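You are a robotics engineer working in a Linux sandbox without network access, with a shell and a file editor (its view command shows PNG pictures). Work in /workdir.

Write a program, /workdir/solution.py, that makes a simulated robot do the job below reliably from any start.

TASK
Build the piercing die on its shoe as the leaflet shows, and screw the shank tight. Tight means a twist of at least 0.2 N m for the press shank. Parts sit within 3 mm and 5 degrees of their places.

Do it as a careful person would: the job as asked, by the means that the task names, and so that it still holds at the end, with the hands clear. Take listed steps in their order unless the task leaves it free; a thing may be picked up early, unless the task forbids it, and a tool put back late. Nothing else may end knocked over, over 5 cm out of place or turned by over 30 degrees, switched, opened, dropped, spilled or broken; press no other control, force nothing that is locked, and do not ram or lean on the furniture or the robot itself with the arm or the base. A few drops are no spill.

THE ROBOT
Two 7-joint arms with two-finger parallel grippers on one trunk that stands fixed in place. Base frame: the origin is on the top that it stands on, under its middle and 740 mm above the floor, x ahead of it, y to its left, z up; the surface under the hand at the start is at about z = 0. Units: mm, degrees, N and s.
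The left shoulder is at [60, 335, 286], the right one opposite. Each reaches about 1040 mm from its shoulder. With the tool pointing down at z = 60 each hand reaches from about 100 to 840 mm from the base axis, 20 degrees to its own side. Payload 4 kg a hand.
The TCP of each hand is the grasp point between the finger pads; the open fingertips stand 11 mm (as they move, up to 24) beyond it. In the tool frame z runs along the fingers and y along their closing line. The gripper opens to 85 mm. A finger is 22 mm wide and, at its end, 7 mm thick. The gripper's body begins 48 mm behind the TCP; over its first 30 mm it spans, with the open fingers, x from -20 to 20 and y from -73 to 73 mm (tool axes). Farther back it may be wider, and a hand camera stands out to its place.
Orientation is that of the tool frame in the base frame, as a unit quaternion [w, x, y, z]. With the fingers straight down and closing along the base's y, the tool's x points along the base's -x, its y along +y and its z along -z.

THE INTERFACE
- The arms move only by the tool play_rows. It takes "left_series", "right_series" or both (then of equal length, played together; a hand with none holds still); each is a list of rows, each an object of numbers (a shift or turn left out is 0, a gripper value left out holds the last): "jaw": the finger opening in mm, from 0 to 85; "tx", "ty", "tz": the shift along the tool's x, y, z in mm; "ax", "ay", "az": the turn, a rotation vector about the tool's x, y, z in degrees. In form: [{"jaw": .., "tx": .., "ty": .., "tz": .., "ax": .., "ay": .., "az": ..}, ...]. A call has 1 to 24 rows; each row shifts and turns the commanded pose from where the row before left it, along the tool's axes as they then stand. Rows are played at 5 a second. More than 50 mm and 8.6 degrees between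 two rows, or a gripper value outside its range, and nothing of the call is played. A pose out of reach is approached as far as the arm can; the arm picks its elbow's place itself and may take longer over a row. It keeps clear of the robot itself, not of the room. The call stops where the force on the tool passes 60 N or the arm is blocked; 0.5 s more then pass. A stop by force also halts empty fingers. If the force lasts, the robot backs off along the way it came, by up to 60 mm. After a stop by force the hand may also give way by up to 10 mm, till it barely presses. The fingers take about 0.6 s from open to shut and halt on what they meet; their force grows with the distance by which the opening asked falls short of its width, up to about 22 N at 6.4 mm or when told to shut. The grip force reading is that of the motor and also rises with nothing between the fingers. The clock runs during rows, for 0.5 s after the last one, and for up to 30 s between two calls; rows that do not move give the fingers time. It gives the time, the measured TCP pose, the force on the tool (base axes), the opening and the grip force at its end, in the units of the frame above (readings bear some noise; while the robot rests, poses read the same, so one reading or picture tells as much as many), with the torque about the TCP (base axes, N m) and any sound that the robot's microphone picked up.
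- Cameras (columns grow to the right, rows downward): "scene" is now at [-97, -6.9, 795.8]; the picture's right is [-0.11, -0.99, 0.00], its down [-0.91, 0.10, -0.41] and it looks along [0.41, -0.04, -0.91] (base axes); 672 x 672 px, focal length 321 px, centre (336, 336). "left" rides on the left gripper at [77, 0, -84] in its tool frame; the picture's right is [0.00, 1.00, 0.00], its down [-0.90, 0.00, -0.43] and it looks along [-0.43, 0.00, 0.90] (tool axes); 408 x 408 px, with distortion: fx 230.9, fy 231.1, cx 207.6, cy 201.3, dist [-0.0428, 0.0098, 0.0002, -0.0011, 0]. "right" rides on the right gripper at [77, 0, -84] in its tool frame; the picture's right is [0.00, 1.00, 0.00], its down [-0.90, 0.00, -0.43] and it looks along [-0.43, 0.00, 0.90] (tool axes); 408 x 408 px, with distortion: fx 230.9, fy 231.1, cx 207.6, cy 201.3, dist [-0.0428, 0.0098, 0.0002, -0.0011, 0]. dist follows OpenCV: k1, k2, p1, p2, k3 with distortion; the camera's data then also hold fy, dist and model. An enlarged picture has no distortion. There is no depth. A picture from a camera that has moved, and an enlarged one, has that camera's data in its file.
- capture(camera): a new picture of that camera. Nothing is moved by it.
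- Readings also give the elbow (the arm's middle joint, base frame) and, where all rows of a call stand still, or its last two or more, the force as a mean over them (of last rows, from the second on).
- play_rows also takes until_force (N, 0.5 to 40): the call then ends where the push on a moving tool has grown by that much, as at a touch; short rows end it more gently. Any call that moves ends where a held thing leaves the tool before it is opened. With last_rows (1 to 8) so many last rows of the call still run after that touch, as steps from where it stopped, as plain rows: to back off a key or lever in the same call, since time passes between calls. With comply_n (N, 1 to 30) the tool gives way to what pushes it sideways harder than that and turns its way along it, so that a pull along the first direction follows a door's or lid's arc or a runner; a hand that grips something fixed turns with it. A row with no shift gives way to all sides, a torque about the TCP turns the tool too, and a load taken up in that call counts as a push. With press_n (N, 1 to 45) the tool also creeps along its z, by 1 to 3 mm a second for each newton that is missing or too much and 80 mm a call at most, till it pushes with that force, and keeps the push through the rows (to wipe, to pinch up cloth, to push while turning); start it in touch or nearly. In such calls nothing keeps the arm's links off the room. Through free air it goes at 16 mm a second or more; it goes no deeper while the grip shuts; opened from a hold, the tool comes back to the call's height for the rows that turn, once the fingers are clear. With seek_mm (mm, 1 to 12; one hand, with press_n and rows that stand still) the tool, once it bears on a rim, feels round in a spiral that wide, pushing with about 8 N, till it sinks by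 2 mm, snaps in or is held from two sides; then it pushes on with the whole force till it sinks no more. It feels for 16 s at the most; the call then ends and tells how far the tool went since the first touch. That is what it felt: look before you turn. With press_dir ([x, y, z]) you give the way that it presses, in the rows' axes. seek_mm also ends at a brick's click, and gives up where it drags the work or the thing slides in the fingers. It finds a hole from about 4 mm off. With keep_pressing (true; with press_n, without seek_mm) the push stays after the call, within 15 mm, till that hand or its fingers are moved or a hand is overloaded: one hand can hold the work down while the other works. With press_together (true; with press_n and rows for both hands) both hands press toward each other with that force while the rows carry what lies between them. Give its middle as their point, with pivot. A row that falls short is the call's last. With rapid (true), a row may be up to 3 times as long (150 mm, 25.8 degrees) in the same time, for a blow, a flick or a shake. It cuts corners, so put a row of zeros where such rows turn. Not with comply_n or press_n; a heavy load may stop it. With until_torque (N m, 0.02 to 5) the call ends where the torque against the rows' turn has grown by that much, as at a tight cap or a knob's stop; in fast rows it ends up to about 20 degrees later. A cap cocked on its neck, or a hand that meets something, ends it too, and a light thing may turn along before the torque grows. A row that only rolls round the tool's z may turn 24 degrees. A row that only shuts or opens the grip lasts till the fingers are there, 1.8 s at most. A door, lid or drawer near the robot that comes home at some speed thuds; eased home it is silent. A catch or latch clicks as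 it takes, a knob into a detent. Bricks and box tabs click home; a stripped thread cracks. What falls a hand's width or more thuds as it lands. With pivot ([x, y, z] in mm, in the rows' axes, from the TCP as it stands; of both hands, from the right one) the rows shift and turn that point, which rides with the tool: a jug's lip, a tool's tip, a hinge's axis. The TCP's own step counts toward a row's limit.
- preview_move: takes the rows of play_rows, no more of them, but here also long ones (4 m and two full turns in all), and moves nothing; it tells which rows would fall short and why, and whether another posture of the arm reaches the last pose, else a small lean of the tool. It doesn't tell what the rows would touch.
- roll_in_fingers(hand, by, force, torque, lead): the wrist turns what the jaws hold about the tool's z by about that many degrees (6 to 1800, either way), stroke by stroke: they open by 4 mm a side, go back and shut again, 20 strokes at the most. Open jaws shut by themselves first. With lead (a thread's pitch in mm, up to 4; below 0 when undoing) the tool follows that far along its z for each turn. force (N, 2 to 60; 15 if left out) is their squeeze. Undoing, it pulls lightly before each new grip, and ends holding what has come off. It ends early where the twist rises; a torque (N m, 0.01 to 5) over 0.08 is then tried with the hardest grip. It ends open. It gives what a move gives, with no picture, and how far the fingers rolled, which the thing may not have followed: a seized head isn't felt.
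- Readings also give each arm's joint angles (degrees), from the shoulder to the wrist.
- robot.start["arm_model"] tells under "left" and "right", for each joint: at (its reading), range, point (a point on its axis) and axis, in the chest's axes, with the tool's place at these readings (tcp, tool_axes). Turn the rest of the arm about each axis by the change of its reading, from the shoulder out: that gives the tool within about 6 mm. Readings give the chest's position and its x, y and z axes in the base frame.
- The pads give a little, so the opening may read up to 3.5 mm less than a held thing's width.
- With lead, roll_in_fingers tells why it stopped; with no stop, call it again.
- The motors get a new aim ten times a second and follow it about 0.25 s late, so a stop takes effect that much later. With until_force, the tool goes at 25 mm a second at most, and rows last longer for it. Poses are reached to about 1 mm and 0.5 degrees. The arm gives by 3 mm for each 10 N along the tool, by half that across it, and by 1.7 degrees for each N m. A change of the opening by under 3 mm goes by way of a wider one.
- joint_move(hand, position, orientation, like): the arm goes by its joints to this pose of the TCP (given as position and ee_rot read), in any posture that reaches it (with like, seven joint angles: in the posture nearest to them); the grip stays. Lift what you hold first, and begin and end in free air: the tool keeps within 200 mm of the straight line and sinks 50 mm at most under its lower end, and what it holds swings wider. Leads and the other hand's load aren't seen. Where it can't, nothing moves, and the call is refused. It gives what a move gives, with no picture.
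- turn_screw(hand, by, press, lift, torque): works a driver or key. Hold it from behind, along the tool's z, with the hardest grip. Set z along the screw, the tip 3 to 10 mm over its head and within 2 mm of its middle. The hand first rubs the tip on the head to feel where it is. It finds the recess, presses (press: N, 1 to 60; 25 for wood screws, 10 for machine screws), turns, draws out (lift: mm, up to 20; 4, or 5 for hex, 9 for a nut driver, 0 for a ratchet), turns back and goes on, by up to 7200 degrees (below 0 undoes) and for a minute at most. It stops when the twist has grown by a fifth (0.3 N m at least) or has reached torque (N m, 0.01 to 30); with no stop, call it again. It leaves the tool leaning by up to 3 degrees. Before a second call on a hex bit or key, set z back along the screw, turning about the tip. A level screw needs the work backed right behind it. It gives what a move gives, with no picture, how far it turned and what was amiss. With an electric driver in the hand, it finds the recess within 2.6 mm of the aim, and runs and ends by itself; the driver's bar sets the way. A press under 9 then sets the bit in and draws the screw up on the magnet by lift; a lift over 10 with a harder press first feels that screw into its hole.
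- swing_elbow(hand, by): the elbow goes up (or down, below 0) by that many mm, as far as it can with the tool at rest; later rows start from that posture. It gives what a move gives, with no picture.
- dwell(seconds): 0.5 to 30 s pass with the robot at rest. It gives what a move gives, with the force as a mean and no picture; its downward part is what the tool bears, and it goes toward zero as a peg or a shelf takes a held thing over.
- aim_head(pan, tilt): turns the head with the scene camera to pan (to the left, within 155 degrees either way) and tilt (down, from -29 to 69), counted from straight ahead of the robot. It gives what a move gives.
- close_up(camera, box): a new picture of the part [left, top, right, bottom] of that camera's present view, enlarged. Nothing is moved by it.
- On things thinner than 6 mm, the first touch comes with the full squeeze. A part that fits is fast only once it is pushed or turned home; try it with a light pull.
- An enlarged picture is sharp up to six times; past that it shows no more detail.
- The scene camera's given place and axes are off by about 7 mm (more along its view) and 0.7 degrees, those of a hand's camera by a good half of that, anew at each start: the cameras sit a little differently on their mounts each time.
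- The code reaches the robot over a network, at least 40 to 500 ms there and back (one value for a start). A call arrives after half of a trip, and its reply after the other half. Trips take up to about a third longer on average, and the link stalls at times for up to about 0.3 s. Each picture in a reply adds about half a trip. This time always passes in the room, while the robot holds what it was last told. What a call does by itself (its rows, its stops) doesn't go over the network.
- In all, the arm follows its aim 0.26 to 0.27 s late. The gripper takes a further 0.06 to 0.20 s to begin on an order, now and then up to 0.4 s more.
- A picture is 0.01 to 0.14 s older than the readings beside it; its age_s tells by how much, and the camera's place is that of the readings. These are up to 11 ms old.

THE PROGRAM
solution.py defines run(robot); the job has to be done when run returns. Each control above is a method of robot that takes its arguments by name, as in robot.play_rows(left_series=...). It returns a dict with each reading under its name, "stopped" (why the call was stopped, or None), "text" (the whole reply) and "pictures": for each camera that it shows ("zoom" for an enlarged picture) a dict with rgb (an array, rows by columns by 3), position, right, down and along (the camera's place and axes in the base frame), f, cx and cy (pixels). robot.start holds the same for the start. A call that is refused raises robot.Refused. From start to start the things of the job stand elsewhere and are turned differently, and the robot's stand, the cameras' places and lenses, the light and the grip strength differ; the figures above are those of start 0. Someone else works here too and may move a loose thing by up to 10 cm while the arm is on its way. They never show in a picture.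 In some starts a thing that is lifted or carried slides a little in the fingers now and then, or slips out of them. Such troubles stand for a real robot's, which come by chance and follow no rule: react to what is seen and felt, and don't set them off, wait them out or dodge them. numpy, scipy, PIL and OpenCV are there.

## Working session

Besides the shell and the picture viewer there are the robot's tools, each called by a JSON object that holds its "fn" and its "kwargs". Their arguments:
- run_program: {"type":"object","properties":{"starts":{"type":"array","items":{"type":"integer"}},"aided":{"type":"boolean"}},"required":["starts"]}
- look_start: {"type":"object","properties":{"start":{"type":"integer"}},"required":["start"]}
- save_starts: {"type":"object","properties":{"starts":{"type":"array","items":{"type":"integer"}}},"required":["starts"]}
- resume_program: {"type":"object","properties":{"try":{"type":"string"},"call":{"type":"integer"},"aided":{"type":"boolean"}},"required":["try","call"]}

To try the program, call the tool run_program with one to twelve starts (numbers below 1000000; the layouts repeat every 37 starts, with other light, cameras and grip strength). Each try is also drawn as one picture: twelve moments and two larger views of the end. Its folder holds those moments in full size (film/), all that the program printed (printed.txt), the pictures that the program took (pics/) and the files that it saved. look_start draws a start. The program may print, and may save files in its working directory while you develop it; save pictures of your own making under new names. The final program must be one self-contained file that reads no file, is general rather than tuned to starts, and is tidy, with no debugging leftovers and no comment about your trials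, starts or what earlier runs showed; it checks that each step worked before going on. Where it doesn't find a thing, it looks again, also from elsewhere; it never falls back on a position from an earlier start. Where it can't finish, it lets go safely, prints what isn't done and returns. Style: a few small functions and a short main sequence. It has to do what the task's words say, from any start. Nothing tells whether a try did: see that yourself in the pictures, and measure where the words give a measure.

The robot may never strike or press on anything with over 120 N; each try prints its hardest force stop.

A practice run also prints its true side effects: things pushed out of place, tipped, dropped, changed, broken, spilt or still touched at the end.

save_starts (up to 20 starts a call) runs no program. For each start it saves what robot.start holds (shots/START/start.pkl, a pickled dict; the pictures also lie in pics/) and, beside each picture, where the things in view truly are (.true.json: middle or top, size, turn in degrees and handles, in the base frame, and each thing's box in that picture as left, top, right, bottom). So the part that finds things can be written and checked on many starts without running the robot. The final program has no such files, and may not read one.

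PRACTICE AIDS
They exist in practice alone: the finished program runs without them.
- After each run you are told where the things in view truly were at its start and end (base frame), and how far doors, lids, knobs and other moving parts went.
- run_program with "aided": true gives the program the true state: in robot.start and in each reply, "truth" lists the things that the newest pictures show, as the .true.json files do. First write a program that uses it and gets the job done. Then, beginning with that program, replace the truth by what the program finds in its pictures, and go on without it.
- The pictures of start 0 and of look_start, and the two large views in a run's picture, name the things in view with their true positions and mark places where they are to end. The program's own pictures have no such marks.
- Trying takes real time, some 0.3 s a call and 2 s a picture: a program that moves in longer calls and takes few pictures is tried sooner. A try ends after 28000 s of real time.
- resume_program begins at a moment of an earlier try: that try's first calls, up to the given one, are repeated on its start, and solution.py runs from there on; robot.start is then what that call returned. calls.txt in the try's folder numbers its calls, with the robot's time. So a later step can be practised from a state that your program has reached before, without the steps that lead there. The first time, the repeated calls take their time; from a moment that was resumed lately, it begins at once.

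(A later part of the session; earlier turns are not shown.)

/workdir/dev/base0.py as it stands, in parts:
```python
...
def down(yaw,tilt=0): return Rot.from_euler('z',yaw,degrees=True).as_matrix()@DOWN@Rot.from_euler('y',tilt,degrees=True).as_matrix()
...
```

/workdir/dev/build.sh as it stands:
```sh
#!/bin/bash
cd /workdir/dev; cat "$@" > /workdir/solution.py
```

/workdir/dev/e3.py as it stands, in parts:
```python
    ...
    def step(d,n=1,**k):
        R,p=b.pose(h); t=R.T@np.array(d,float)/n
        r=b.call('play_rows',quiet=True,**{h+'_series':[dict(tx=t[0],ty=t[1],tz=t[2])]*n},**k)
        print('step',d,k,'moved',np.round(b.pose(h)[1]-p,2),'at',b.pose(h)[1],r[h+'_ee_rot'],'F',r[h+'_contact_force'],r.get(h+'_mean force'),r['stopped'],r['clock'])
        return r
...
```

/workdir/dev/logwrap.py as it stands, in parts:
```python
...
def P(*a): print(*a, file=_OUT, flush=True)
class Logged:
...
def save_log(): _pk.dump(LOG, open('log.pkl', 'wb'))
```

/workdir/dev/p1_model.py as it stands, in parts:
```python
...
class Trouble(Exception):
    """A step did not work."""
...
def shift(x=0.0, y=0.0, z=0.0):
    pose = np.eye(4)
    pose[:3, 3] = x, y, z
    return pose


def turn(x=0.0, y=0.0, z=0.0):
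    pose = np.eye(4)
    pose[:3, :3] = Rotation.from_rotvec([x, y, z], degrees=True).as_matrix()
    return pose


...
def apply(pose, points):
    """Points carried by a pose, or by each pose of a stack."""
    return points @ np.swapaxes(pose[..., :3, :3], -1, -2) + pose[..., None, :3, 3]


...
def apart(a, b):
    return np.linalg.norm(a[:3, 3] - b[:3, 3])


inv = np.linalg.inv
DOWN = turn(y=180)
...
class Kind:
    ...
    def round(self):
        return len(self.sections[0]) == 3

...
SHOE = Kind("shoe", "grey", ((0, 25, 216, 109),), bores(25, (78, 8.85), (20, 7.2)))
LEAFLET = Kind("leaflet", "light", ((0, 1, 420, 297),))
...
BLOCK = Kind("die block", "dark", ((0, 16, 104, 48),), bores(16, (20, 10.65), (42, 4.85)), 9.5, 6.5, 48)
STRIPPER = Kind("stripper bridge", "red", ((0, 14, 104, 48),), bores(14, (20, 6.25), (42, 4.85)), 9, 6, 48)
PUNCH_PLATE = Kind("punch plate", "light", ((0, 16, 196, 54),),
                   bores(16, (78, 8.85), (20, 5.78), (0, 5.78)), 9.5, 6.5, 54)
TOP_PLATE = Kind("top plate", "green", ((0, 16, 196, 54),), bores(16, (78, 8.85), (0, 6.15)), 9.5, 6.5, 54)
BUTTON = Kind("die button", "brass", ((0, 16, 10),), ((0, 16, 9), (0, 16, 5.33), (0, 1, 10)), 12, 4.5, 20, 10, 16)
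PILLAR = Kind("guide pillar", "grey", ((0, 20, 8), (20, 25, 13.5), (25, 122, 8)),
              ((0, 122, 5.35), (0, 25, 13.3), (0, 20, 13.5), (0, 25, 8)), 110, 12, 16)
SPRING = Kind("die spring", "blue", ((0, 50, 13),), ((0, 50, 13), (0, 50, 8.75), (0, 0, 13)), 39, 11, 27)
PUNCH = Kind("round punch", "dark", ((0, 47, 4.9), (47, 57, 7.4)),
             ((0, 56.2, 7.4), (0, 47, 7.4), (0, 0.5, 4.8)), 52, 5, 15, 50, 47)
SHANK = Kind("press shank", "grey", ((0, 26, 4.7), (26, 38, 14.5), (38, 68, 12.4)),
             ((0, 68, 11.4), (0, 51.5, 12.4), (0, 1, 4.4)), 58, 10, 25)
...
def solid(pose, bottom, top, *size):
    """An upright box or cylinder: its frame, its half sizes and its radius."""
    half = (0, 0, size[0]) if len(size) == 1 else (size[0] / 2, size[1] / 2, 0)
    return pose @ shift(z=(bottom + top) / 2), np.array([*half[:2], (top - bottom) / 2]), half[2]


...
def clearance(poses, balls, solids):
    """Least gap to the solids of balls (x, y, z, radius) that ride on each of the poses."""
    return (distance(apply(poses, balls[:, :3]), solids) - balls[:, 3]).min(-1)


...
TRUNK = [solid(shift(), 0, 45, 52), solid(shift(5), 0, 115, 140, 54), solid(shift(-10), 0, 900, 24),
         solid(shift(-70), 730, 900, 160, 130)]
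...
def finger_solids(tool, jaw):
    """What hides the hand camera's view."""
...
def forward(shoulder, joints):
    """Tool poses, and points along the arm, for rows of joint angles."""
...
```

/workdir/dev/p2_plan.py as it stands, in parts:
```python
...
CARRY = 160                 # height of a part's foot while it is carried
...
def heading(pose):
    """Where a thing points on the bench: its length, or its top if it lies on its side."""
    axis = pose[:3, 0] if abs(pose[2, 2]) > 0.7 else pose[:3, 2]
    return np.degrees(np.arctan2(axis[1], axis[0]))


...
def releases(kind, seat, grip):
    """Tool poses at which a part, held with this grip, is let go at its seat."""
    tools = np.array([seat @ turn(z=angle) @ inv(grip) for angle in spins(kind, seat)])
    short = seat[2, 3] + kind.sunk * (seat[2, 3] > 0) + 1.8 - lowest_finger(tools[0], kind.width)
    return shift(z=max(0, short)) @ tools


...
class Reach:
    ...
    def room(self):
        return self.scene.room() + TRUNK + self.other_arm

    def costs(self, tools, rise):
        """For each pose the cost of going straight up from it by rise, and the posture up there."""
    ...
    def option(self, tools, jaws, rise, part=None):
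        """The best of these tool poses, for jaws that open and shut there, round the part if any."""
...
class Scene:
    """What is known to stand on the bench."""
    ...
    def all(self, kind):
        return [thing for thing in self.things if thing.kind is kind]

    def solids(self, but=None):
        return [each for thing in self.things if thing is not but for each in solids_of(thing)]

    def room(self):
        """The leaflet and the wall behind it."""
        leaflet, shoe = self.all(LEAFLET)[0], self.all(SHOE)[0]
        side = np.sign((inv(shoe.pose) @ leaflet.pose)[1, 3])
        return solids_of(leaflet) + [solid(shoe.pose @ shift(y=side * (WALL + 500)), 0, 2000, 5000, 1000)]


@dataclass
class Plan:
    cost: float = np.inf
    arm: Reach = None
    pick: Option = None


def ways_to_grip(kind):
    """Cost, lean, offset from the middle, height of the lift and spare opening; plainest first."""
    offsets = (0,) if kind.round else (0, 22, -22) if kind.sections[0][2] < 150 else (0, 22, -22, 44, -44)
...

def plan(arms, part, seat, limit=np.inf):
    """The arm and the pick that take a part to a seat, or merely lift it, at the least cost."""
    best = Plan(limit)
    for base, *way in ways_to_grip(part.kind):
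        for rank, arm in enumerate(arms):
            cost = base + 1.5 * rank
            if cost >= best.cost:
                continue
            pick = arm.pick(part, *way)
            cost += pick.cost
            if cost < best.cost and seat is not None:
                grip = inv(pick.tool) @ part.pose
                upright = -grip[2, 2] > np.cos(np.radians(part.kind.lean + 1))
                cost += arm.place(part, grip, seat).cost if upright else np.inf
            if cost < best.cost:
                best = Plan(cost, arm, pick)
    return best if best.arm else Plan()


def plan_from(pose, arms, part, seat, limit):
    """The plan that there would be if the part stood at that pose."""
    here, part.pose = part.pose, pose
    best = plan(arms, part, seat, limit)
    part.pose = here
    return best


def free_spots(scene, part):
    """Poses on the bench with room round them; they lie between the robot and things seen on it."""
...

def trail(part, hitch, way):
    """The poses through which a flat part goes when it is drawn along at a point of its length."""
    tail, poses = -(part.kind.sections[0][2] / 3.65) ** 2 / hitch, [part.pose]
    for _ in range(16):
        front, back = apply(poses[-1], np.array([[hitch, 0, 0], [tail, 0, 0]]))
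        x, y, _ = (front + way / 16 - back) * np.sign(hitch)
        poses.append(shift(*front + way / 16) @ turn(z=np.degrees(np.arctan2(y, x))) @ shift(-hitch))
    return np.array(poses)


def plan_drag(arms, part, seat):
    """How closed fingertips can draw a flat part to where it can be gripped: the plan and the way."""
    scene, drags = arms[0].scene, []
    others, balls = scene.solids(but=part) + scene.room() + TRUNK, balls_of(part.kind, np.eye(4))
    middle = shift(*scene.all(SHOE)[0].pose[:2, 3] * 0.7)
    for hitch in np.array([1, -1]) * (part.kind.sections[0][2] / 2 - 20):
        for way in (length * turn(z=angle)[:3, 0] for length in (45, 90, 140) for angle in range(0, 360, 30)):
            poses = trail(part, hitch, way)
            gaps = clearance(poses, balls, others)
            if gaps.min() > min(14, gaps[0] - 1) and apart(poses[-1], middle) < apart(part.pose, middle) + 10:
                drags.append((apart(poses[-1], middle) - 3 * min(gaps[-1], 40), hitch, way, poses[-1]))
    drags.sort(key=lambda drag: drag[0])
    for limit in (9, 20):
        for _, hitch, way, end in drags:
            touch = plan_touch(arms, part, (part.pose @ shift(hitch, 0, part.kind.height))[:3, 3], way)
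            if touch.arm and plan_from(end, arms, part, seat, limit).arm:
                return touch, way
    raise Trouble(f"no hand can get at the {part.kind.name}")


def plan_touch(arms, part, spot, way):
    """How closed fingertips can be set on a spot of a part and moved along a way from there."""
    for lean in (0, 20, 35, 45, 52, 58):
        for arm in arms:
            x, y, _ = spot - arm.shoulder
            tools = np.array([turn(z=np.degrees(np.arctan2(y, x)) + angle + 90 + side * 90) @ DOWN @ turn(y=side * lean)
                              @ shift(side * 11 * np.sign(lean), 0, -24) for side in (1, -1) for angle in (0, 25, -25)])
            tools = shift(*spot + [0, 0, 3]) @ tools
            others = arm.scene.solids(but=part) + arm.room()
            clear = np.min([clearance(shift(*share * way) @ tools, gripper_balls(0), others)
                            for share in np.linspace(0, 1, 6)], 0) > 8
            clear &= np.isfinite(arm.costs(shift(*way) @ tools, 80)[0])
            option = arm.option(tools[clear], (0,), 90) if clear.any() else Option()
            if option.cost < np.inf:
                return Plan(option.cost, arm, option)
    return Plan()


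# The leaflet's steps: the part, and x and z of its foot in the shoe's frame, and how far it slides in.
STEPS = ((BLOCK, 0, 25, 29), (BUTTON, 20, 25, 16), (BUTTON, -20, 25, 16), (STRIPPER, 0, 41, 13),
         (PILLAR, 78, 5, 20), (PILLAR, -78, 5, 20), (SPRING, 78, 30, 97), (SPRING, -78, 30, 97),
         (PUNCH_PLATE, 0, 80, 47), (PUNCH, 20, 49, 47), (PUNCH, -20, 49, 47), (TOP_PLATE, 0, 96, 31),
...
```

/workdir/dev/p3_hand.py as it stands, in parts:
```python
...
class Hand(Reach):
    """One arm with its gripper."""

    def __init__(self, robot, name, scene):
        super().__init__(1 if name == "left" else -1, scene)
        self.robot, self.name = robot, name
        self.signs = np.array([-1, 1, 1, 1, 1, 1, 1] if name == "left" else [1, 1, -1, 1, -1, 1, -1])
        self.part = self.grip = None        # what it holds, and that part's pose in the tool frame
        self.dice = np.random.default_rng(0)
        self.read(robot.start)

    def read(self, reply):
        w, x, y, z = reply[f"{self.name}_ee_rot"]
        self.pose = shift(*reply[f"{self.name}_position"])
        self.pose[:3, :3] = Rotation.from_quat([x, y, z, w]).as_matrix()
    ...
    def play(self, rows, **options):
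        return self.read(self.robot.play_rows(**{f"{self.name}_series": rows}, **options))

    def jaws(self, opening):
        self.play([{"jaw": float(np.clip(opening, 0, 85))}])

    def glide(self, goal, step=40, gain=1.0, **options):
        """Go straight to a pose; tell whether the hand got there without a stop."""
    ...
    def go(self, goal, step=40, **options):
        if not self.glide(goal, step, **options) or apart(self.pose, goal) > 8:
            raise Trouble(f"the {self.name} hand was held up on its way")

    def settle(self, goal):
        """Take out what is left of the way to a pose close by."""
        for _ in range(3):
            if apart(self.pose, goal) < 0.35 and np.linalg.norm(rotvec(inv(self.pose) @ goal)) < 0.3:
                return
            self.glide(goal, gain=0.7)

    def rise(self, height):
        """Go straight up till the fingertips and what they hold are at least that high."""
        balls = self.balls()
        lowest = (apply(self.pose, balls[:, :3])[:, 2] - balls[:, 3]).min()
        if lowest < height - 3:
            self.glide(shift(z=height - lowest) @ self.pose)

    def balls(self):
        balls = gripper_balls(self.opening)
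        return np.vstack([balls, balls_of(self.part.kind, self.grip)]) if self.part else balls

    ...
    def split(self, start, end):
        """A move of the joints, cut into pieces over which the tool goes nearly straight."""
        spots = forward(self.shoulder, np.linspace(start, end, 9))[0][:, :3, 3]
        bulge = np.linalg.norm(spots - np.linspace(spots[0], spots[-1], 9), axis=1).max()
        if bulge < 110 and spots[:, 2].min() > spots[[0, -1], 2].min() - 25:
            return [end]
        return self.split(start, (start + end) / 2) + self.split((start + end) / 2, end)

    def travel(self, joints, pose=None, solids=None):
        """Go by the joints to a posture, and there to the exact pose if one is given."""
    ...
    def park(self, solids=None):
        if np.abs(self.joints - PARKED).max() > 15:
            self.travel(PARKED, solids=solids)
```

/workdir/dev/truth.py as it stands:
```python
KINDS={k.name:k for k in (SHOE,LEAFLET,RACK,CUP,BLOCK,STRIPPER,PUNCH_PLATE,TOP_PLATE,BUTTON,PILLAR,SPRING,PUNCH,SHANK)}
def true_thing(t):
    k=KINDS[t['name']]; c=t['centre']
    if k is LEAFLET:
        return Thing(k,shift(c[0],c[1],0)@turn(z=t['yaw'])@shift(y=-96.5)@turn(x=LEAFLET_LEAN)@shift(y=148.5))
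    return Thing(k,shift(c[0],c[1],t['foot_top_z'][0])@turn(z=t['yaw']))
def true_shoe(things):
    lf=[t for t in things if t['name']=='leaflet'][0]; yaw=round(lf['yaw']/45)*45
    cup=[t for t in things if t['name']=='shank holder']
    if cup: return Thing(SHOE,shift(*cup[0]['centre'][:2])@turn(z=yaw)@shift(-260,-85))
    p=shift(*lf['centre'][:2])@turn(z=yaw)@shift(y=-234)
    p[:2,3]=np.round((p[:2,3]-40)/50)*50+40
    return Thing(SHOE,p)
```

```bash
cd /workdir/dev && python3 - <<'E'
s=open('p2_plan.py').read()
s=s.replace('''class Plan:
    cost: float = np.inf
    arm: Reach = None
    pick: Option = None
''','''class Plan:
    """An arm takes a part at a pick, and carries it to a goal or drags it along a way."""
    cost: float = np.inf
    arm: Reach = None
    pick: Option = None
    goal: np.ndarray = None
    way: np.ndarray = None
''')
s=s.replace('''def plan(arms, part, seat, limit=np.inf):
    """The arm and the pick that take a part to a seat, or merely lift it, at the least cost."""''','''def plan(arms, part, goal, limit=np.inf):
    """The arm and the pick that take a part to a goal, or merely lift it, at the least cost."""''')
s=s.replace('''            if cost < best.cost and seat is not None:
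                grip = inv(pick.tool) @ part.pose
                upright = -grip[2, 2] > np.cos(np.radians(part.kind.lean + 1))
                cost += arm.place(part, grip, seat).cost if upright else np.inf
            if cost < best.cost:
                best = Plan(cost, arm, pick)
''','''            if cost < best.cost and goal is not None:
                grip = inv(pick.tool) @ part.pose
                fits = goal[2, 3] == 0 or -grip[2, 2] > np.cos(np.radians(part.kind.lean + 1))
                cost += arm.place(part, grip, goal).cost if fits else np.inf
            if cost < best.cost:
                best = Plan(cost, arm, pick, goal)
''')
s=s.replace('''def trail(part''','''def plan_halfway(arms, part, seat):
    """How a part can be set down at a spot from where it can be taken to its seat."""
    if plan(arms, part, None).arm:
        for spot in free_spots(arms[0].scene, part):
            best = plan(arms, part, spot) if plan_from(spot, arms, part, seat, 8).arm else Plan()
            if best.arm:
                return best
    return Plan()


def trail(part''')
s=s.replace('''gripped: the plan and the way."""''','''gripped."""''')
s=s.replace('''    for limit in (9, 20):''','''    for limit in (13, 22):''')
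s=s.replace('''                return touch, way
    raise Trouble(f"no hand can get at the {part.kind.name}")
''','''                touch.goal = end
                return touch
    return Plan()
''')
s=s.replace("return Plan(option.cost, arm, option)","return Plan(option.cost, arm, option, way=way)")
s=s.replace('''# The leaflet's steps''','''def decide(arms, part, seat):
    """The plan that takes a part to its seat, or else nearer to that."""
    for planner in (plan, plan_halfway) + (() if part.kind.round else (plan_drag,)):
        best = planner(arms, part, seat)
        if best.arm:
            return best
    raise Trouble(f"no hand can get at the {part.kind.name}")


# The leaflet's steps''')
a=s.index("\n\n# The leaflet's steps"); steps=s[a:]; s=s[:a]
open('p2_plan.py','w').write(s)
open('/tmp/steps.txt','w').write(steps)
E
cat > p4_camera.py <<'E'


# ---------------------------------------------------------------- pictures

def pose_of(picture):
    pose = shift(*picture["position"])
    pose[:3, :3] = Rotation.from_matrix(np.array([picture[k] for k in ("right", "down", "along")]).T).as_matrix()
    return pose


class View:
    """A picture with the lens and the pose of its camera; fix takes the given pose to the true one."""

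    def __init__(self, picture, fix, blinds=()):
        self.rgb, self.blinds = picture["rgb"].astype(np.float32), list(blinds)
        self.given = pose_of(picture)
        self.pose = self.given @ fix
        self.focal = np.array([picture["f"], picture.get("fy", picture["f"])])
        self.centre = np.array([picture["cx"], picture["cy"]]) - 0.5
        self.bend = picture.get("dist", np.zeros(5))

    def project(self, points, pose=None):
        pose = self.pose if pose is None else pose
        ahead = (points - pose[:3, 3]) @ pose[:3, :3]
        x, y = (np.clip(ahead[..., i] / ahead[..., 2].clip(1), -1.5, 1.5) for i in (0, 1))
        k1, k2, p1, p2, k3 = self.bend
        r2 = x * x + y * y
        gain = 1 + r2 * (k1 + r2 * (k2 + r2 * k3))
        bent = (x * gain + 2 * p1 * x * y + p2 * (r2 + 2 * x * x), y * gain + 2 * p2 * x * y + p1 * (r2 + 2 * y * y))
        return np.stack(bent, -1) * self.focal + self.centre


class Camera:
    def __init__(self, robot, name):
        self.robot, self.name, self.fix = robot, name, np.eye(4)
        self.lens = View(robot.start["pictures"][name], self.fix)

    def whole(self, blinds=()):
        return View(self.robot.capture(camera=self.name)["pictures"][self.name], self.fix, blinds)

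    def enlarged(self, left, top, size, blinds=()):
        box = [int(left), int(top), int(left) + int(size), int(top) + int(size)]
        return View(self.robot.close_up(camera=self.name, box=box)["pictures"]["zoom"], self.fix, blinds)

    def close_up(self, given, points, blinds=()):
        """An enlarged picture that takes in these points, when the camera's given pose is that."""
        full = len(self.lens.rgb)
        pixels = self.lens.project(points, given @ self.fix).clip(0, full)
        size = np.clip(np.ptp(pixels, axis=0).max() + 4, full / 6, full)
        left, top = ((pixels.min(0) + pixels.max(0) - size) / 2).clip(0, full - size)
        return self.enlarged(left, top, size, blinds)


def corners(kind, pose, margin):
    """Corners of a box round a thing."""
    size = np.max([(2 * s[2],) * 2 if kind.round else s[2:] for s in kind.sections], 0) / 2 + margin
    return apply(pose, np.array([(x * size[0], y * size[1], z) for x in (1, -1) for y in (1, -1)
                                 for z in (-margin / 2, kind.height + margin / 2)]))
E
python3 - <<'E'
s=open('/workdir/dev/p3_hand.py').read()
s=s.replace('"""One arm with its gripper."""','"""One arm with its gripper and its camera."""')
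s=s.replace('''        self.read(robot.start)

''','''        self.read(robot.start)
        self.camera = Camera(robot, name)
        self.mount = inv(self.pose) @ self.camera.lens.given

''')
s=s.replace('''    def jaws(self''','''    def look(self, points=None):
        """A picture of the hand camera; an enlarged one if it is to show some points."""
        blinds = finger_solids(self.pose, self.opening)
        if points is None:
            return self.camera.whole(blinds)
        return self.camera.close_up(self.pose @ self.mount, points, blinds)

    def jaws(self''')
open('/workdir/dev/p3_hand.py','w').write(s)
E
cat > p6_job.py <<'E'


# ---------------------------------------------------------------- the job

# The leaflet's steps: the part, x and z of its foot in the shoe's frame, and how far it slides in.
STEPS = ((BLOCK, 0, 25, 29), (BUTTON, 20, 25, 16), (BUTTON, -20, 25, 16), (STRIPPER, 0, 41, 13),
         (PILLAR, 78, 5, 20), (PILLAR, -78, 5, 20), (SPRING, 78, 30, 97), (SPRING, -78, 30, 97),
         (PUNCH_PLATE, 0, 80, 47), (PUNCH, 20, 49, 47), (PUNCH, -20, 49, 47), (TOP_PLATE, 0, 96, 31),
         (SHANK, 0, 96, 16))
TWIST, PITCH = 0.35, 1.5    # N m to which the shank is tightened, and the lead of its thread


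class Cell:
    """The robot at its bench. The hand that is at work comes first; the other one is parked."""

    def __init__(self, robot):
        self.robot, self.scene = robot, Scene()
        self.hands = [Hand(robot, name, self.scene) for name in ("left", "right")]
        self.head = Camera(robot, "scene")

    def use(self, hand):
        if hand is not self.hands[0]:
            self.hands[0].park()
            self.hands.reverse()
        return hand


def park_at_start(cell):
    """Park both arms before the room is known: they stay within the space that they have."""
    for hand in cell.hands:
        tools, links = forward(hand.shoulder, hand.joints[None])
        points = np.vstack([links[0], tools[0, :3, 3]])
        side = max(410, (points[:, 1] * hand.side).max() + 60)
        hand.park(TRUNK + hand.other_arm[:1] + [solid(shift(), -200, 220, 5000, 5000),
                                                solid(shift(y=hand.side * (side + 530)), 0, 2000, 5000, 1000),
                                                solid(shift(points[:, 0].max() + 650), 0, 2000, 1000, 5000)])


def views_of_shoe(hand, shoe):
    """Pictures of the bare shoe, taken with the wrist turned three ways."""
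    views = []
    for roll, height in ((-90, 135), (0, 190), (90, 135)):
        tools = np.array([shift(*shoe.pose[:2, 3], height) @ turn(z=angle) @ DOWN @ turn(y=lean) @ shift(y=0)
                          for angle in range(0, 360, 15) for lean in (0, 15, -15, 30, -30)])
        cost, joints = hand.costs(tools, 0)
        cost += np.abs(joints[:, 6] - roll) / 10 + 40 * (1 + tools[:, 2, 2])
        cost[clearance(tools, hand.balls(), hand.room() + hand.scene.solids()) < 35] = np.inf
        best = np.argmin(cost)
        if cost[best] < np.inf:
            hand.travel(joints[best], tools[best])
            views += [hand.look(corners(SHOE, shoe.pose, 25))]
            views += [hand.look(corners(BUTTON, shoe.pose @ shift(x, 0, 15), 50)) for x in (55, -55)]
    return views


def get_ready(cell):
    park_at_start(cell)
    survey(cell)
    shoe = cell.scene.all(SHOE)[0]
    calibrate(cell, {hand: views_of_shoe(cell.use(hand), shoe) for hand in list(cell.hands)})


def grasp(hand, part, pick):
    """Go down to a part from the hover, grip it and lift it."""
    grip = inv(pick.tool) @ part.pose
    hand.go(shift(z=45) @ pick.tool)
    locate(hand, part, 8)
    tool = part.pose @ inv(grip)
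    if apart(tool, pick.tool) > 6:
        raise Trouble(f"the {part.kind.name} has moved")
    hand.go(shift(z=18) @ tool)
    hand.go(tool, step=6, until_force=6)
    hand.settle(tool)
    hand.jaws(0)
    if abs(hand.opening - part.kind.width) > 4:
        hand.jaws(pick.jaw)
        raise Trouble(f"the jaws missed the {part.kind.name}")
    hand.part, hand.grip = part, inv(hand.pose) @ part.pose
    hand.grip[1, 3] = 0
    hand.go(shift(z=30) @ hand.pose, step=10)
    hand.go(shift(z=pick.hover[2, 3] - hand.pose[2, 3]) @ hand.pose, step=30)
    check_grip(hand)


def check_grip(hand):
    part = hand.part
    if hand.opening < part.kind.width - 6:
        hand.part = None
        lost(hand, part)
        raise Trouble(f"the {part.kind.name} slipped out of the fingers")
    measure_grip(hand)


def aim(hand, goal):
    """The tool pose at which the held part is let go at its goal, with the hand turned as it is."""
    tools = releases(hand.part.kind, goal, hand.grip)
    return tools[np.argmin(np.abs(tools - hand.pose)[:, :3, :3].sum((1, 2)))]


def press(hand, force, rows=({}, {}), **options):
    """Play rows while the tool pushes straight down."""
    return hand.play(list(rows), press_n=force, press_dir=(-hand.pose[2, :3]).tolist(), **options)


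def put(hand, goal, depth):
    """Carry the held part over its goal, ease it down by depth, and let go."""
    part = hand.part
    place = hand.place(part, hand.grip, goal)
    if place.tool is None:
        raise Trouble(f"the hand cannot set the {part.kind.name} down as it holds it")
    hand.travel(place.joints, place.hover)
    for _ in range(3):
        hand.go(shift(z=depth + 22) @ aim(hand, goal), step=30)
        check_grip(hand)
        tool = aim(hand, goal)
        hand.go(shift(z=depth + 4) @ tool, step=10)
        hand.settle(shift(z=depth + 4) @ tool)
        hand.glide(shift(z=-1) @ tool, step=5, until_force=7)
        note("down", hand, tool)
        if hand.pose[2, 3] > tool[2, 3] + 2 and depth:
            press(hand, 10, seek_mm=3)
            note("seek", hand, tool)
        if hand.pose[2, 3] < tool[2, 3] + max(2, depth - 12):
            break
        hand.glide(shift(z=depth + 10 + tool[2, 3] - hand.pose[2, 3]) @ hand.pose, step=8)
    else:
        raise Trouble(f"the {part.kind.name} does not go in")
    part.pose, hand.part = goal, None
    hand.jaws(place.jaw)
    hand.glide(shift(z=50) @ hand.pose, step=20)


def drag(hand, part, best):
    """Press on a flat part with closed fingertips and draw it along."""
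    hand.go(shift(z=6) @ best.pick.tool)
    hand.settle(shift(z=3) @ best.pick.tool)
    hand.glide(shift(z=-11) @ best.pick.tool, step=3, until_force=5)
    press(hand, 8)
    hand.glide(shift(*best.way) @ hand.pose, step=7, press_n=8, press_dir=(-hand.pose[2, :3]).tolist())
    part.pose = best.goal


def advance(cell, kind, seat, depth):
    """Bring a part of this kind a step nearer to the seat; tell whether it is seated now."""
    parts = [part for part in cell.scene.all(kind) if not part.seated]
    part = min(parts, key=lambda each: apart(each.pose, seat))
    best = decide(cell.hands, part, seat)
    for _ in range(3):
        hand = cell.use(best.arm)
        hand.jaws(best.pick.jaw)
        hand.travel(best.pick.joints, best.pick.hover)
        look_round(hand, part)
        best = decide(cell.hands, part, seat)
        if best.arm is hand and np.abs(best.pick.joints - hand.joints).max() < 20:
            break
    else:
        return False
    note("plan", hand, best)
    if abs(hand.opening - best.pick.jaw) > 4:
        hand.jaws(best.pick.jaw)
    if best.way is not None:
        drag(hand, part, best)
        return False
    grasp(hand, part, best.pick)
    put(hand, best.goal, depth if best.goal is seat else 0)
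    part.seated = best.goal is seat and confirm(hand, part)
    return part.seated


def clear_away(cell):
    """Set down whatever the hand holds, and lift the hand."""
    hand = cell.hands[0]
    hand.rise(CARRY - 10)
    for spot in free_spots(cell.scene, hand.part) if hand.part else ():
        if hand.place(hand.part, hand.grip, spot).tool is not None:
            put(hand, spot, 0)
            hand.rise(CARRY - 10)
            return


def mount(cell, kind, seat, depth):
    for _ in range(8):
        try:
            clear_away(cell)
            if advance(cell, kind, seat, depth):
                return
        except Trouble as trouble:
            print(f"Trying again: {trouble}.")
            note("TROUBLE " + str(trouble), cell.hands[0], None)
    raise Trouble(f"the {kind.name} could not be seated")


def tighten(cell):
    """Grip the shank from straight above and roll it home."""
    shank = cell.scene.all(SHANK)[0]
    cell.hands[0].rise(CARRY + 30)
    pick, hand = min(((hand.pick(shank, 0, height=CARRY - 20), hand) for hand in cell.hands), key=lambda o: o[0].cost)
    cell.use(hand).jaws(pick.jaw)
    hand.travel(pick.joints, pick.hover)
    hand.go(pick.tool, step=6, until_force=6)
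    hand.settle(pick.tool)
    for _ in range(4):
        reply = hand.read(cell.robot.roll_in_fingers(hand=hand.name, by=1800, torque=TWIST, lead=PITCH))
        note("roll", hand, reply)
        if reply["stopped"]:
            break
    hand.jaws(pick.jaw)
    hand.rise(CARRY + 50)
    note("end", hand, shank)


def run(robot):
    cell, steps = Cell(robot), list(STEPS)
    try:
        get_ready(cell)
        while steps:
            kind, x, z, depth = steps[0]
            mount(cell, kind, cell.scene.all(SHOE)[0].pose @ shift(x, 0, z), depth)
            steps.pop(0)
        tighten(cell)
        print("The die is built and its shank is tight.")
    except (Trouble, robot.Refused) as trouble:
        print(f"Stopped: {trouble}. Not done:", ", ".join([step[0].name for step in steps] + ["tightening the shank"]))
E
cat > aided.py <<'E'


# ---- aided stand-ins
def tag(o, t, **k): o.robot.tag = dict(tag=t, **k)
def desc(T, name): return [([int(v) for v in t['centre']], int(t['yaw']), t['tilt']) for t in T if t['name'] == name]
def state(hand): return dict(hand=hand.name, tool=hand.pose.copy(), jaw=hand.opening, things=[(t.kind.name, t.pose.copy(), t.seated) for t in hand.scene.things])
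def survey(cell):
    tag(cell, 'survey'); cell.robot.aim_head(pan=0, tilt=56); cell.head.whole(); T = cell.robot.truth
    for top in (168, 336):
        for left in (84, 252, 420): cell.head.enlarged(left, top, 168)
    cell.scene.things = [true_thing(t) for t in T] + [true_shoe(T)]
    P('survey', len(T), 'shoe', cell.scene.things[-1].pose[:2, 3], 'clock', cell.robot.last['clock']); tag(cell, 'shoe')
def calibrate(cell, views): P('views', [len(v) for v in views.values()], 'clock', cell.robot.last['clock'])
def nearest_truth(T, kind, pose):
    c = (pose @ shift(z=kind.height / 2))[:3, 3]; ts = [t for t in T if t['name'] == kind.name]
    return min(ts, key=lambda t: np.linalg.norm(t['centre'] - c)) if ts else None
def update(thing, t):
    new = true_thing(t).pose
    if t['tilt'] > 45:
        P('   LYING', t); new = shift(*t['centre']) @ turn(z=t['yaw']) @ turn(y=90) @ shift(z=-thing.kind.height / 2)
    elif thing.kind.round: new[:3, :3] = thing.pose[:3, :3]
    if apart(new, thing.pose) > 3: P('   MOVED', thing.kind.name, thing.pose[:3, 3], '->', new[:3, 3], 'yaw', round(heading(thing.pose)), t['yaw'], 'tilt', t['tilt'])
    thing.pose = new
def look_round(hand, part):
    tag(hand, 'hover', part=part.kind.name, at=part.pose.copy(), **state(hand)); hand.look(); T = hand.robot.truth
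    hand.look(corners(part.kind, part.pose, 25))
    for thing in hand.scene.things:
        if thing.kind in (SHOE, LEAFLET) or thing.seated: continue
        t = nearest_truth(T, thing.kind, thing.pose)
        if t and (thing is part or len(hand.scene.all(thing.kind)) == 1 or apart(true_thing(t).pose, thing.pose) < 20): update(thing, t)
def locate(hand, part, reach):
    tag(hand, 'low', part=part.kind.name, at=part.pose.copy(), **state(hand)); hand.look(corners(part.kind, part.pose, 8))
    t = nearest_truth(hand.robot.truth, part.kind, part.pose)
    if t: update(part, t)
def measure_grip(hand):
    part = hand.part; at = hand.pose @ hand.grip
    tag(hand, 'held', part=part.kind.name, at=at, **state(hand)); hand.look(corners(part.kind, at, 10))
    t = nearest_truth(hand.robot.truth, part.kind, at)
    if t:
        d = t['centre'] - (at @ shift(z=part.kind.height / 2))[:3, 3]
        if np.linalg.norm(d) > 1.6 or t['tilt'] > 1:
            P('   SLID', part.kind.name, 'world', d, 'tool', d @ hand.pose[:3, :3], 'tilt', t['tilt'], 'call', hand.robot.n)
            if np.linalg.norm(d) > 1.6: hand.grip = inv(hand.pose) @ shift(*d) @ at
def lost(hand, part):
    tag(hand, 'lost', part=part.kind.name, **state(hand)); hand.look(); hand.robot.capture(camera='scene'); P('   LOST', desc(hand.robot.truth, part.kind.name), 'hand', hand.pose[:3, 3], 'call', hand.robot.n)
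    t = nearest_truth([t for t in hand.robot.truth if all(np.linalg.norm(t['centre'][:2] - o.pose[:2, 3]) > 5 for o in hand.scene.all(part.kind) if o is not part)], part.kind, hand.pose)
    if t: update(part, t)
def confirm(hand, part):
    tag(hand, 'seated', part=part.kind.name, at=part.pose.copy(), **state(hand)); hand.look(corners(part.kind, part.pose, 15))
    t = nearest_truth(hand.robot.truth, part.kind, part.pose)
    d = t['centre'] - (part.pose @ shift(z=part.kind.height / 2))[:3, 3] if t else None
    P(' seated', part.kind.name, d, t and t['tilt'], 'clock', hand.robot.last['clock'])
    return True
def note(what, hand, x):
    if what == 'plan':
        t = x.pick.tool; P('plan', hand.name[0], 'cost %.0f' % x.cost, 'at', t[:3, 3].round(), 'lean %.0f' % np.degrees(np.arccos(-t[2, 2].clip(-1, 1))), 'DRAG' if x.way is not None else 'STAGE' if x.goal[2, 3] == 0 else '')
    elif what in ('down', 'seek'):
        if what == 'seek' or abs(hand.pose[2, 3] - x[2, 3]) > 1.9: P('  ', what, hand.pose[:3, 3] - x[:3, 3], hand.force, hand.robot.last['text'].split('\n')[0][:160] if what == 'seek' else '')
    elif what == 'roll':
        P('roll', hand.pose[:3, 3], {k: v for k, v in x.items() if not k.startswith(('left', 'right', 'chest', 'head', 'text', 'truth'))}, [l for l in x['text'].split('\n') if not l.startswith(('left', 'right', 'chest', 'head'))])
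        tag(hand, 'roll', part='press shank', **state(hand)); hand.look(corners(SHANK, hand.scene.all(SHANK)[0].pose, 15)); P('   ', desc(hand.robot.truth, 'press shank'))
    elif what == 'end':
        tag(hand, 'end', **state(hand)); hand.look(); hand.look(corners(TOP_PLATE, x.pose, 20))
    else: P(what)
_run = run
def run(robot):
    robot = Logged(robot)
    try: _run(robot)
    finally: save_log()
E
./build.sh p1_model.py p2_plan.py p4_camera.py p3_hand.py p6_job.py logwrap.py truth.py aided.py; python3 -m py_compile ../solution.py; python3 -m pyflakes ../solution.py 2>&1 | head
```

```text
python3.13: No module named pyflakes
```

{"fn": "run_program", "kwargs": {"starts": [0,2,6,12], "aided": true}}

```text
start 0: the program crashed; ended at 19 s after 10 calls; force stops 0; side effects: none; picture: runs/011_start0/film.png
truly, at the start (base frame, mm): guide pillar middle [412.0, 313.0, 74.0], turned -72.0 degrees; die button middle [304.0, 107.0, 8.0], turned -121.0 degrees; die spring middle [330.0, 161.0, 25.0], turned -26.0 degrees; round punch middle [488.0, -128.0, 29.0], turned 9.0 degrees; guide pillar middle [426.0, 270.0, 74.0], turned -72.0 degrees; die button middle [116.0, 76.0, 8.0], turned -37.0 degrees; die spring middle [157.0, -34.0, 25.0], turned -67.0 degrees; round punch middle [241.0, 49.0, 29.0], turned -157.0 degrees; die block middle [284.0, 267.0, 8.0], turned 177.0 degrees; stripper bridge middle [272.0, -38.0, 7.0], turned -91.0 degrees; punch plate middle [119.0, -150.0, 8.0], turned -140.0 degrees; top plate middle [285.0, -321.0, 8.0], turned -106.0 degrees; press shank middle [458.0, -369.0, 34.0], turned -85.0 degrees; shank holder middle [475.0, -300.0, 17.0], turned -90.0 degrees; pillar holder middle [430.0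, 256.0, 17.0], turned -72.0 degrees; leaflet middle [624.0, -40.0, 133.0], turned -90.0 degrees
truly, at the end (base frame, mm): guide pillar middle [412.0, 313.0, 74.0], turned -72.0 degrees; die button middle [304.0, 107.0, 8.0], turned -121.0 degrees; die spring middle [330.0, 161.0, 25.0], turned -26.0 degrees; round punch middle [488.0, -128.0, 29.0], turned 9.0 degrees; guide pillar middle [426.0, 270.0, 74.0], turned -72.0 degrees; die button middle [116.0, 76.0, 8.0], turned -37.0 degrees; die spring middle [157.0, -34.0, 25.0], turned -67.0 degrees; round punch middle [241.0, 49.0, 29.0], turned -157.0 degrees; die block middle [284.0, 267.0, 8.0], turned 177.0 degrees; stripper bridge middle [272.0, -38.0, 7.0], turned -91.0 degrees; punch plate middle [119.0, -150.0, 8.0], turned -140.0 degrees; top plate middle [285.0, -321.0, 8.0], turned -106.0 degrees; press shank middle [458.0, -369.0, 34.0], turned -85.0 degrees
Traceback (most recent call last):
  File "solution.py", line 1002, in run
    try: _run(robot)
         ~~~~^^^^^^^
  File "solution.py", line 884, in run
    get_ready(cell)
    ~~~~~~~~~^^^^^^
  File "solution.py", line 727, in get_ready
    survey(cell)
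    ~~~~~~^^^^^^
  File "solution.py", line 945, in survey
    cell.scene.things = [true_thing(t) for t in T] + [true_shoe(T)]
                                                      ~~~~~~~~~^^^
  File "solution.py", line 929, in true_shoe
    lf=[t for t in things if t['name']=='leaflet'][0]; yaw=round(lf['yaw']/45)*45
       ~~~~~~~~~~~~~~~~~~~~~~~~~~~~~~~~~~~~~~~~~~~^^^
IndexError: list index out of range

start 2: the program crashed; ended at 25 s after 12 calls; force stops 0; side effects: none; picture: runs/011_start2/film.png
truly, at the start (base frame, mm): guide pillar middle [480.0, 406.0, 74.0], turned -100.0 degrees; die button middle [310.0, -106.0, 8.0], turned 67.0 degrees; die spring middle [459.0, -97.0, 25.0], turned -12.0 degrees; round punch middle [240.0, 127.0, 29.0], turned 65.0 degrees; guide pillar middle [473.0, 361.0, 74.0], turned -100.0 degrees; die button middle [187.0, 287.0, 8.0], turned -147.0 degrees; die spring middle [221.0, -79.0, 25.0], turned -84.0 degrees; round punch middle [226.0, 324.0, 29.0], turned 163.0 degrees; die block middle [288.0, 219.0, 8.0], turned -39.0 degrees; stripper bridge middle [243.0, 1.0, 7.0], turned 13.0 degrees; punch plate middle [217.0, -340.0, 8.0], turned -119.0 degrees; top plate middle [345.0, -300.0, 8.0], turned 92.0 degrees; press shank middle [452.0, 29.0, 34.0], turned -108.0 degrees; leaflet middle [610.0, 22.0, 133.0], turned -88.0 degrees; shank holder middle [475.0, -250.0, 17.0], turned -90.0 degrees; pillar holder middle [470.0, 347.0, 17.0], turned -100.0 degrees
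truly, at the end (base frame, mm): guide pillar middle [480.0, 406.0, 74.0], turned -100.0 degrees; die button middle [310.0, -106.0, 8.0], turned 67.0 degrees; die spring middle [459.0, -97.0, 25.0], turned -12.0 degrees; round punch middle [240.0, 127.0, 29.0], turned 65.0 degrees; guide pillar middle [473.0, 361.0, 74.0], turned -100.0 degrees; die button middle [187.0, 287.0, 8.0], turned -147.0 degrees; die spring middle [221.0, -79.0, 25.0], turned -84.0 degrees; round punch middle [226.0, 324.0, 29.0], turned 163.0 degrees; die block middle [288.0, 219.0, 8.0], turned -39.0 degrees; stripper bridge middle [243.0, 1.0, 7.0], turned 13.0 degrees; punch plate middle [217.0, -340.0, 8.0], turned -119.0 degrees; top plate middle [345.0, -300.0, 8.0], turned 92.0 degrees; press shank middle [452.0, 29.0, 34.0], turned -108.0 degrees
Traceback (most recent call last):
  File "solution.py", line 1002, in run
    try: _run(robot)
         ~~~~^^^^^^^
  File "solution.py", line 884, in run
    get_ready(cell)
    ~~~~~~~~~^^^^^^
  File "solution.py", line 727, in get_ready
    survey(cell)
    ~~~~~~^^^^^^
  File "solution.py", line 945, in survey
    cell.scene.things = [true_thing(t) for t in T] + [true_shoe(T)]
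                                                      ~~~~~~~~~^^^
  File "solution.py", line 929, in true_shoe
    lf=[t for t in things if t['name']=='leaflet'][0]; yaw=round(lf['yaw']/45)*45
       ~~~~~~~~~~~~~~~~~~~~~~~~~~~~~~~~~~~~~~~~~~~^^^
IndexError: list index out of range

start 6: the program crashed; ended at 19 s after 10 calls; force stops 0; side effects: none; picture: runs/011_start6/film.png
truly, at the start (base frame, mm): guide pillar middle [295.0, 175.0, 74.0], turned -1.0 degrees; die button middle [750.0, 163.0, 8.0], turned -164.0 degrees; die spring middle [631.0, 183.0, 25.0], turned 117.0 degrees; round punch middle [287.0, -29.0, 29.0], turned -37.0 degrees; guide pillar middle [340.0, 173.0, 74.0], turned -1.0 degrees; die button middle [562.0, 172.0, 8.0], turned -64.0 degrees; die spring middle [492.0, -4.0, 25.0], turned -105.0 degrees; round punch middle [298.0, 250.0, 29.0], turned -155.0 degrees; die block middle [617.0, -54.0, 8.0], turned -179.0 degrees; stripper bridge middle [190.0, -37.0, 7.0], turned 12.0 degrees; punch plate middle [864.0, -185.0, 8.0], turned -18.0 degrees; top plate middle [975.0, 15.0, 8.0], turned -111.0 degrees; press shank middle [724.0, 51.0, 34.0], turned -64.0 degrees; pillar holder middle [355.0, 173.0, 17.0], turned -1.0 degrees; leaflet middle [590.0, 324.0, 133.0], turned 0.0 degrees
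truly, at the end (base frame, mm): guide pillar middle [295.0, 175.0, 74.0], turned -1.0 degrees; die button middle [750.0, 163.0, 8.0], turned -164.0 degrees; die spring middle [631.0, 183.0, 25.0], turned 117.0 degrees; round punch middle [287.0, -29.0, 29.0], turned -37.0 degrees; guide pillar middle [340.0, 173.0, 74.0], turned -1.0 degrees; die button middle [562.0, 172.0, 8.0], turned -64.0 degrees; die spring middle [492.0, -4.0, 25.0], turned -105.0 degrees; round punch middle [298.0, 250.0, 29.0], turned -155.0 degrees; die block middle [617.0, -54.0, 8.0], turned -179.0 degrees; stripper bridge middle [190.0, -37.0, 7.0], turned 12.0 degrees; punch plate middle [864.0, -185.0, 8.0], turned -18.0 degrees; top plate middle [975.0, 15.0, 8.0], turned -111.0 degrees; press shank middle [724.0, 51.0, 34.0], turned -64.0 degrees
Traceback (most recent call last):
  File "solution.py", line 1002, in run
    try: _run(robot)
         ~~~~^^^^^^^
  File "solution.py", line 884, in run
    get_ready(cell)
    ~~~~~~~~~^^^^^^
  File "solution.py", line 727, in get_ready
    survey(cell)
    ~~~~~~^^^^^^
  File "solution.py", line 945, in survey
    cell.scene.things = [true_thing(t) for t in T] + [true_shoe(T)]
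                                                      ~~~~~~~~~^^^
  File "solution.py", line 929, in true_shoe
    lf=[t for t in things if t['name']=='leaflet'][0]; yaw=round(lf['yaw']/45)*45
       ~~~~~~~~~~~~~~~~~~~~~~~~~~~~~~~~~~~~~~~~~~~^^^
IndexError: list index out of range

start 12: the program crashed; ended at 21 s after 10 calls; force stops 0; side effects: none; picture: runs/011_start12/film.png
truly, at the start (base frame, mm): guide pillar middle [908.0, -181.0, 74.0], turned -175.0 degrees; die button middle [661.0, 93.0, 8.0], turned -82.0 degrees; die spring middle [602.0, 16.0, 25.0], turned -111.0 degrees; round punch middle [659.0, -30.0, 29.0], turned 9.0 degrees; guide pillar middle [863.0, -185.0, 74.0], turned -175.0 degrees; die button middle [556.0, 129.0, 8.0], turned 8.0 degrees; die spring middle [555.0, 228.0, 25.0], turned -121.0 degrees; round punch middle [705.0, -92.0, 29.0], turned -5.0 degrees; die block middle [882.0, 46.0, 8.0], turned -58.0 degrees; stripper bridge middle [615.0, -180.0, 7.0], turned 171.0 degrees; punch plate middle [194.0, 144.0, 8.0], turned 158.0 degrees; top plate middle [278.0, 0.0, 8.0], turned -19.0 degrees; press shank middle [447.0, 74.0, 34.0], turned -131.0 degrees; leaflet middle [510.0, -324.0, 133.0], turned 180.0 degrees; shank holder middle [250.0, -175.0, 17.0], turned 180.0 degrees
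truly, at the end (base frame, mm): guide pillar middle [908.0, -181.0, 74.0], turned -175.0 degrees; die button middle [661.0, 93.0, 8.0], turned -82.0 degrees; die spring middle [602.0, 16.0, 25.0], turned -111.0 degrees; round punch middle [659.0, -30.0, 29.0], turned 9.0 degrees; guide pillar middle [863.0, -185.0, 74.0], turned -175.0 degrees; die button middle [556.0, 129.0, 8.0], turned 8.0 degrees; die spring middle [555.0, 228.0, 25.0], turned -121.0 degrees; round punch middle [705.0, -92.0, 29.0], turned -5.0 degrees; die block middle [882.0, 46.0, 8.0], turned -58.0 degrees; stripper bridge middle [615.0, -180.0, 7.0], turned 171.0 degrees; punch plate middle [194.0, 144.0, 8.0], turned 158.0 degrees; top plate middle [278.0, 0.0, 8.0], turned -19.0 degrees; press shank middle [447.0, 74.0, 34.0], turned -131.0 degrees
Traceback (most recent call last):
  File "solution.py", line 1002, in run
    try: _run(robot)
         ~~~~^^^^^^^
  File "solution.py", line 884, in run
    get_ready(cell)
    ~~~~~~~~~^^^^^^
  File "solution.py", line 727, in get_ready
    survey(cell)
    ~~~~~~^^^^^^
  File "solution.py", line 945, in survey
    cell.scene.things = [true_thing(t) for t in T] + [true_shoe(T)]
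                                                      ~~~~~~~~~^^^
  File "solution.py", line 929, in true_shoe
    lf=[t for t in things if t['name']=='leaflet'][0]; yaw=round(lf['yaw']/45)*45
       ~~~~~~~~~~~~~~~~~~~~~~~~~~~~~~~~~~~~~~~~~~~^^^
IndexError: list index out of range
```

```bash
cd /workdir && python3 - <<'E'
import pickle
L=pickle.load(open('runs/011_start0/log.pkl','rb'))
for name,k,r,tag in L:
    print(name,k.get('box'),list(r['pictures']),[t['name'][-4:] for t in r.get('truth',[])])
E
```

```text
joint_move None [] ['llar', 'tton', 'ring', 'unch', 'llar', 'tton', 'ring', 'unch', 'lock', 'idge', 'late', 'late', 'hank', 'lder', 'flet']
joint_move None [] ['llar', 'tton', 'ring', 'unch', 'llar', 'tton', 'ring', 'unch', 'lock', 'idge', 'late', 'late', 'hank']
aim_head None [] ['llar', 'tton', 'ring', 'unch', 'llar', 'tton', 'ring', 'unch', 'lock', 'idge', 'late', 'late', 'hank']
capture None ['scene'] ['llar', 'tton', 'ring', 'unch', 'llar', 'tton', 'ring', 'unch', 'lock', 'idge', 'late', 'late', 'hank']
close_up [84, 168, 252, 336] ['zoom'] ['llar', 'tton', 'ring', 'unch', 'llar', 'tton', 'ring', 'unch', 'lock', 'idge', 'late', 'late', 'hank']
close_up [252, 168, 420, 336] ['zoom'] ['llar', 'tton', 'ring', 'unch', 'llar', 'tton', 'ring', 'unch', 'lock', 'idge', 'late', 'late', 'hank']
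close_up [420, 168, 588, 336] ['zoom'] ['llar', 'tton', 'ring', 'unch', 'llar', 'tton', 'ring', 'unch', 'lock', 'idge', 'late', 'late', 'hank']
close_up [84, 336, 252, 504] ['zoom'] ['llar', 'tton', 'ring', 'unch', 'llar', 'tton', 'ring', 'unch', 'lock', 'idge', 'late', 'late', 'hank']
close_up [252, 336, 420, 504] ['zoom'] ['llar', 'tton', 'ring', 'unch', 'llar', 'tton', 'ring', 'unch', 'lock', 'idge', 'late', 'late', 'hank']
close_up [420, 336, 588, 504] ['zoom'] ['llar', 'tton', 'ring', 'unch', 'llar', 'tton', 'ring', 'unch', 'lock', 'idge', 'late', 'late', 'hank']
```

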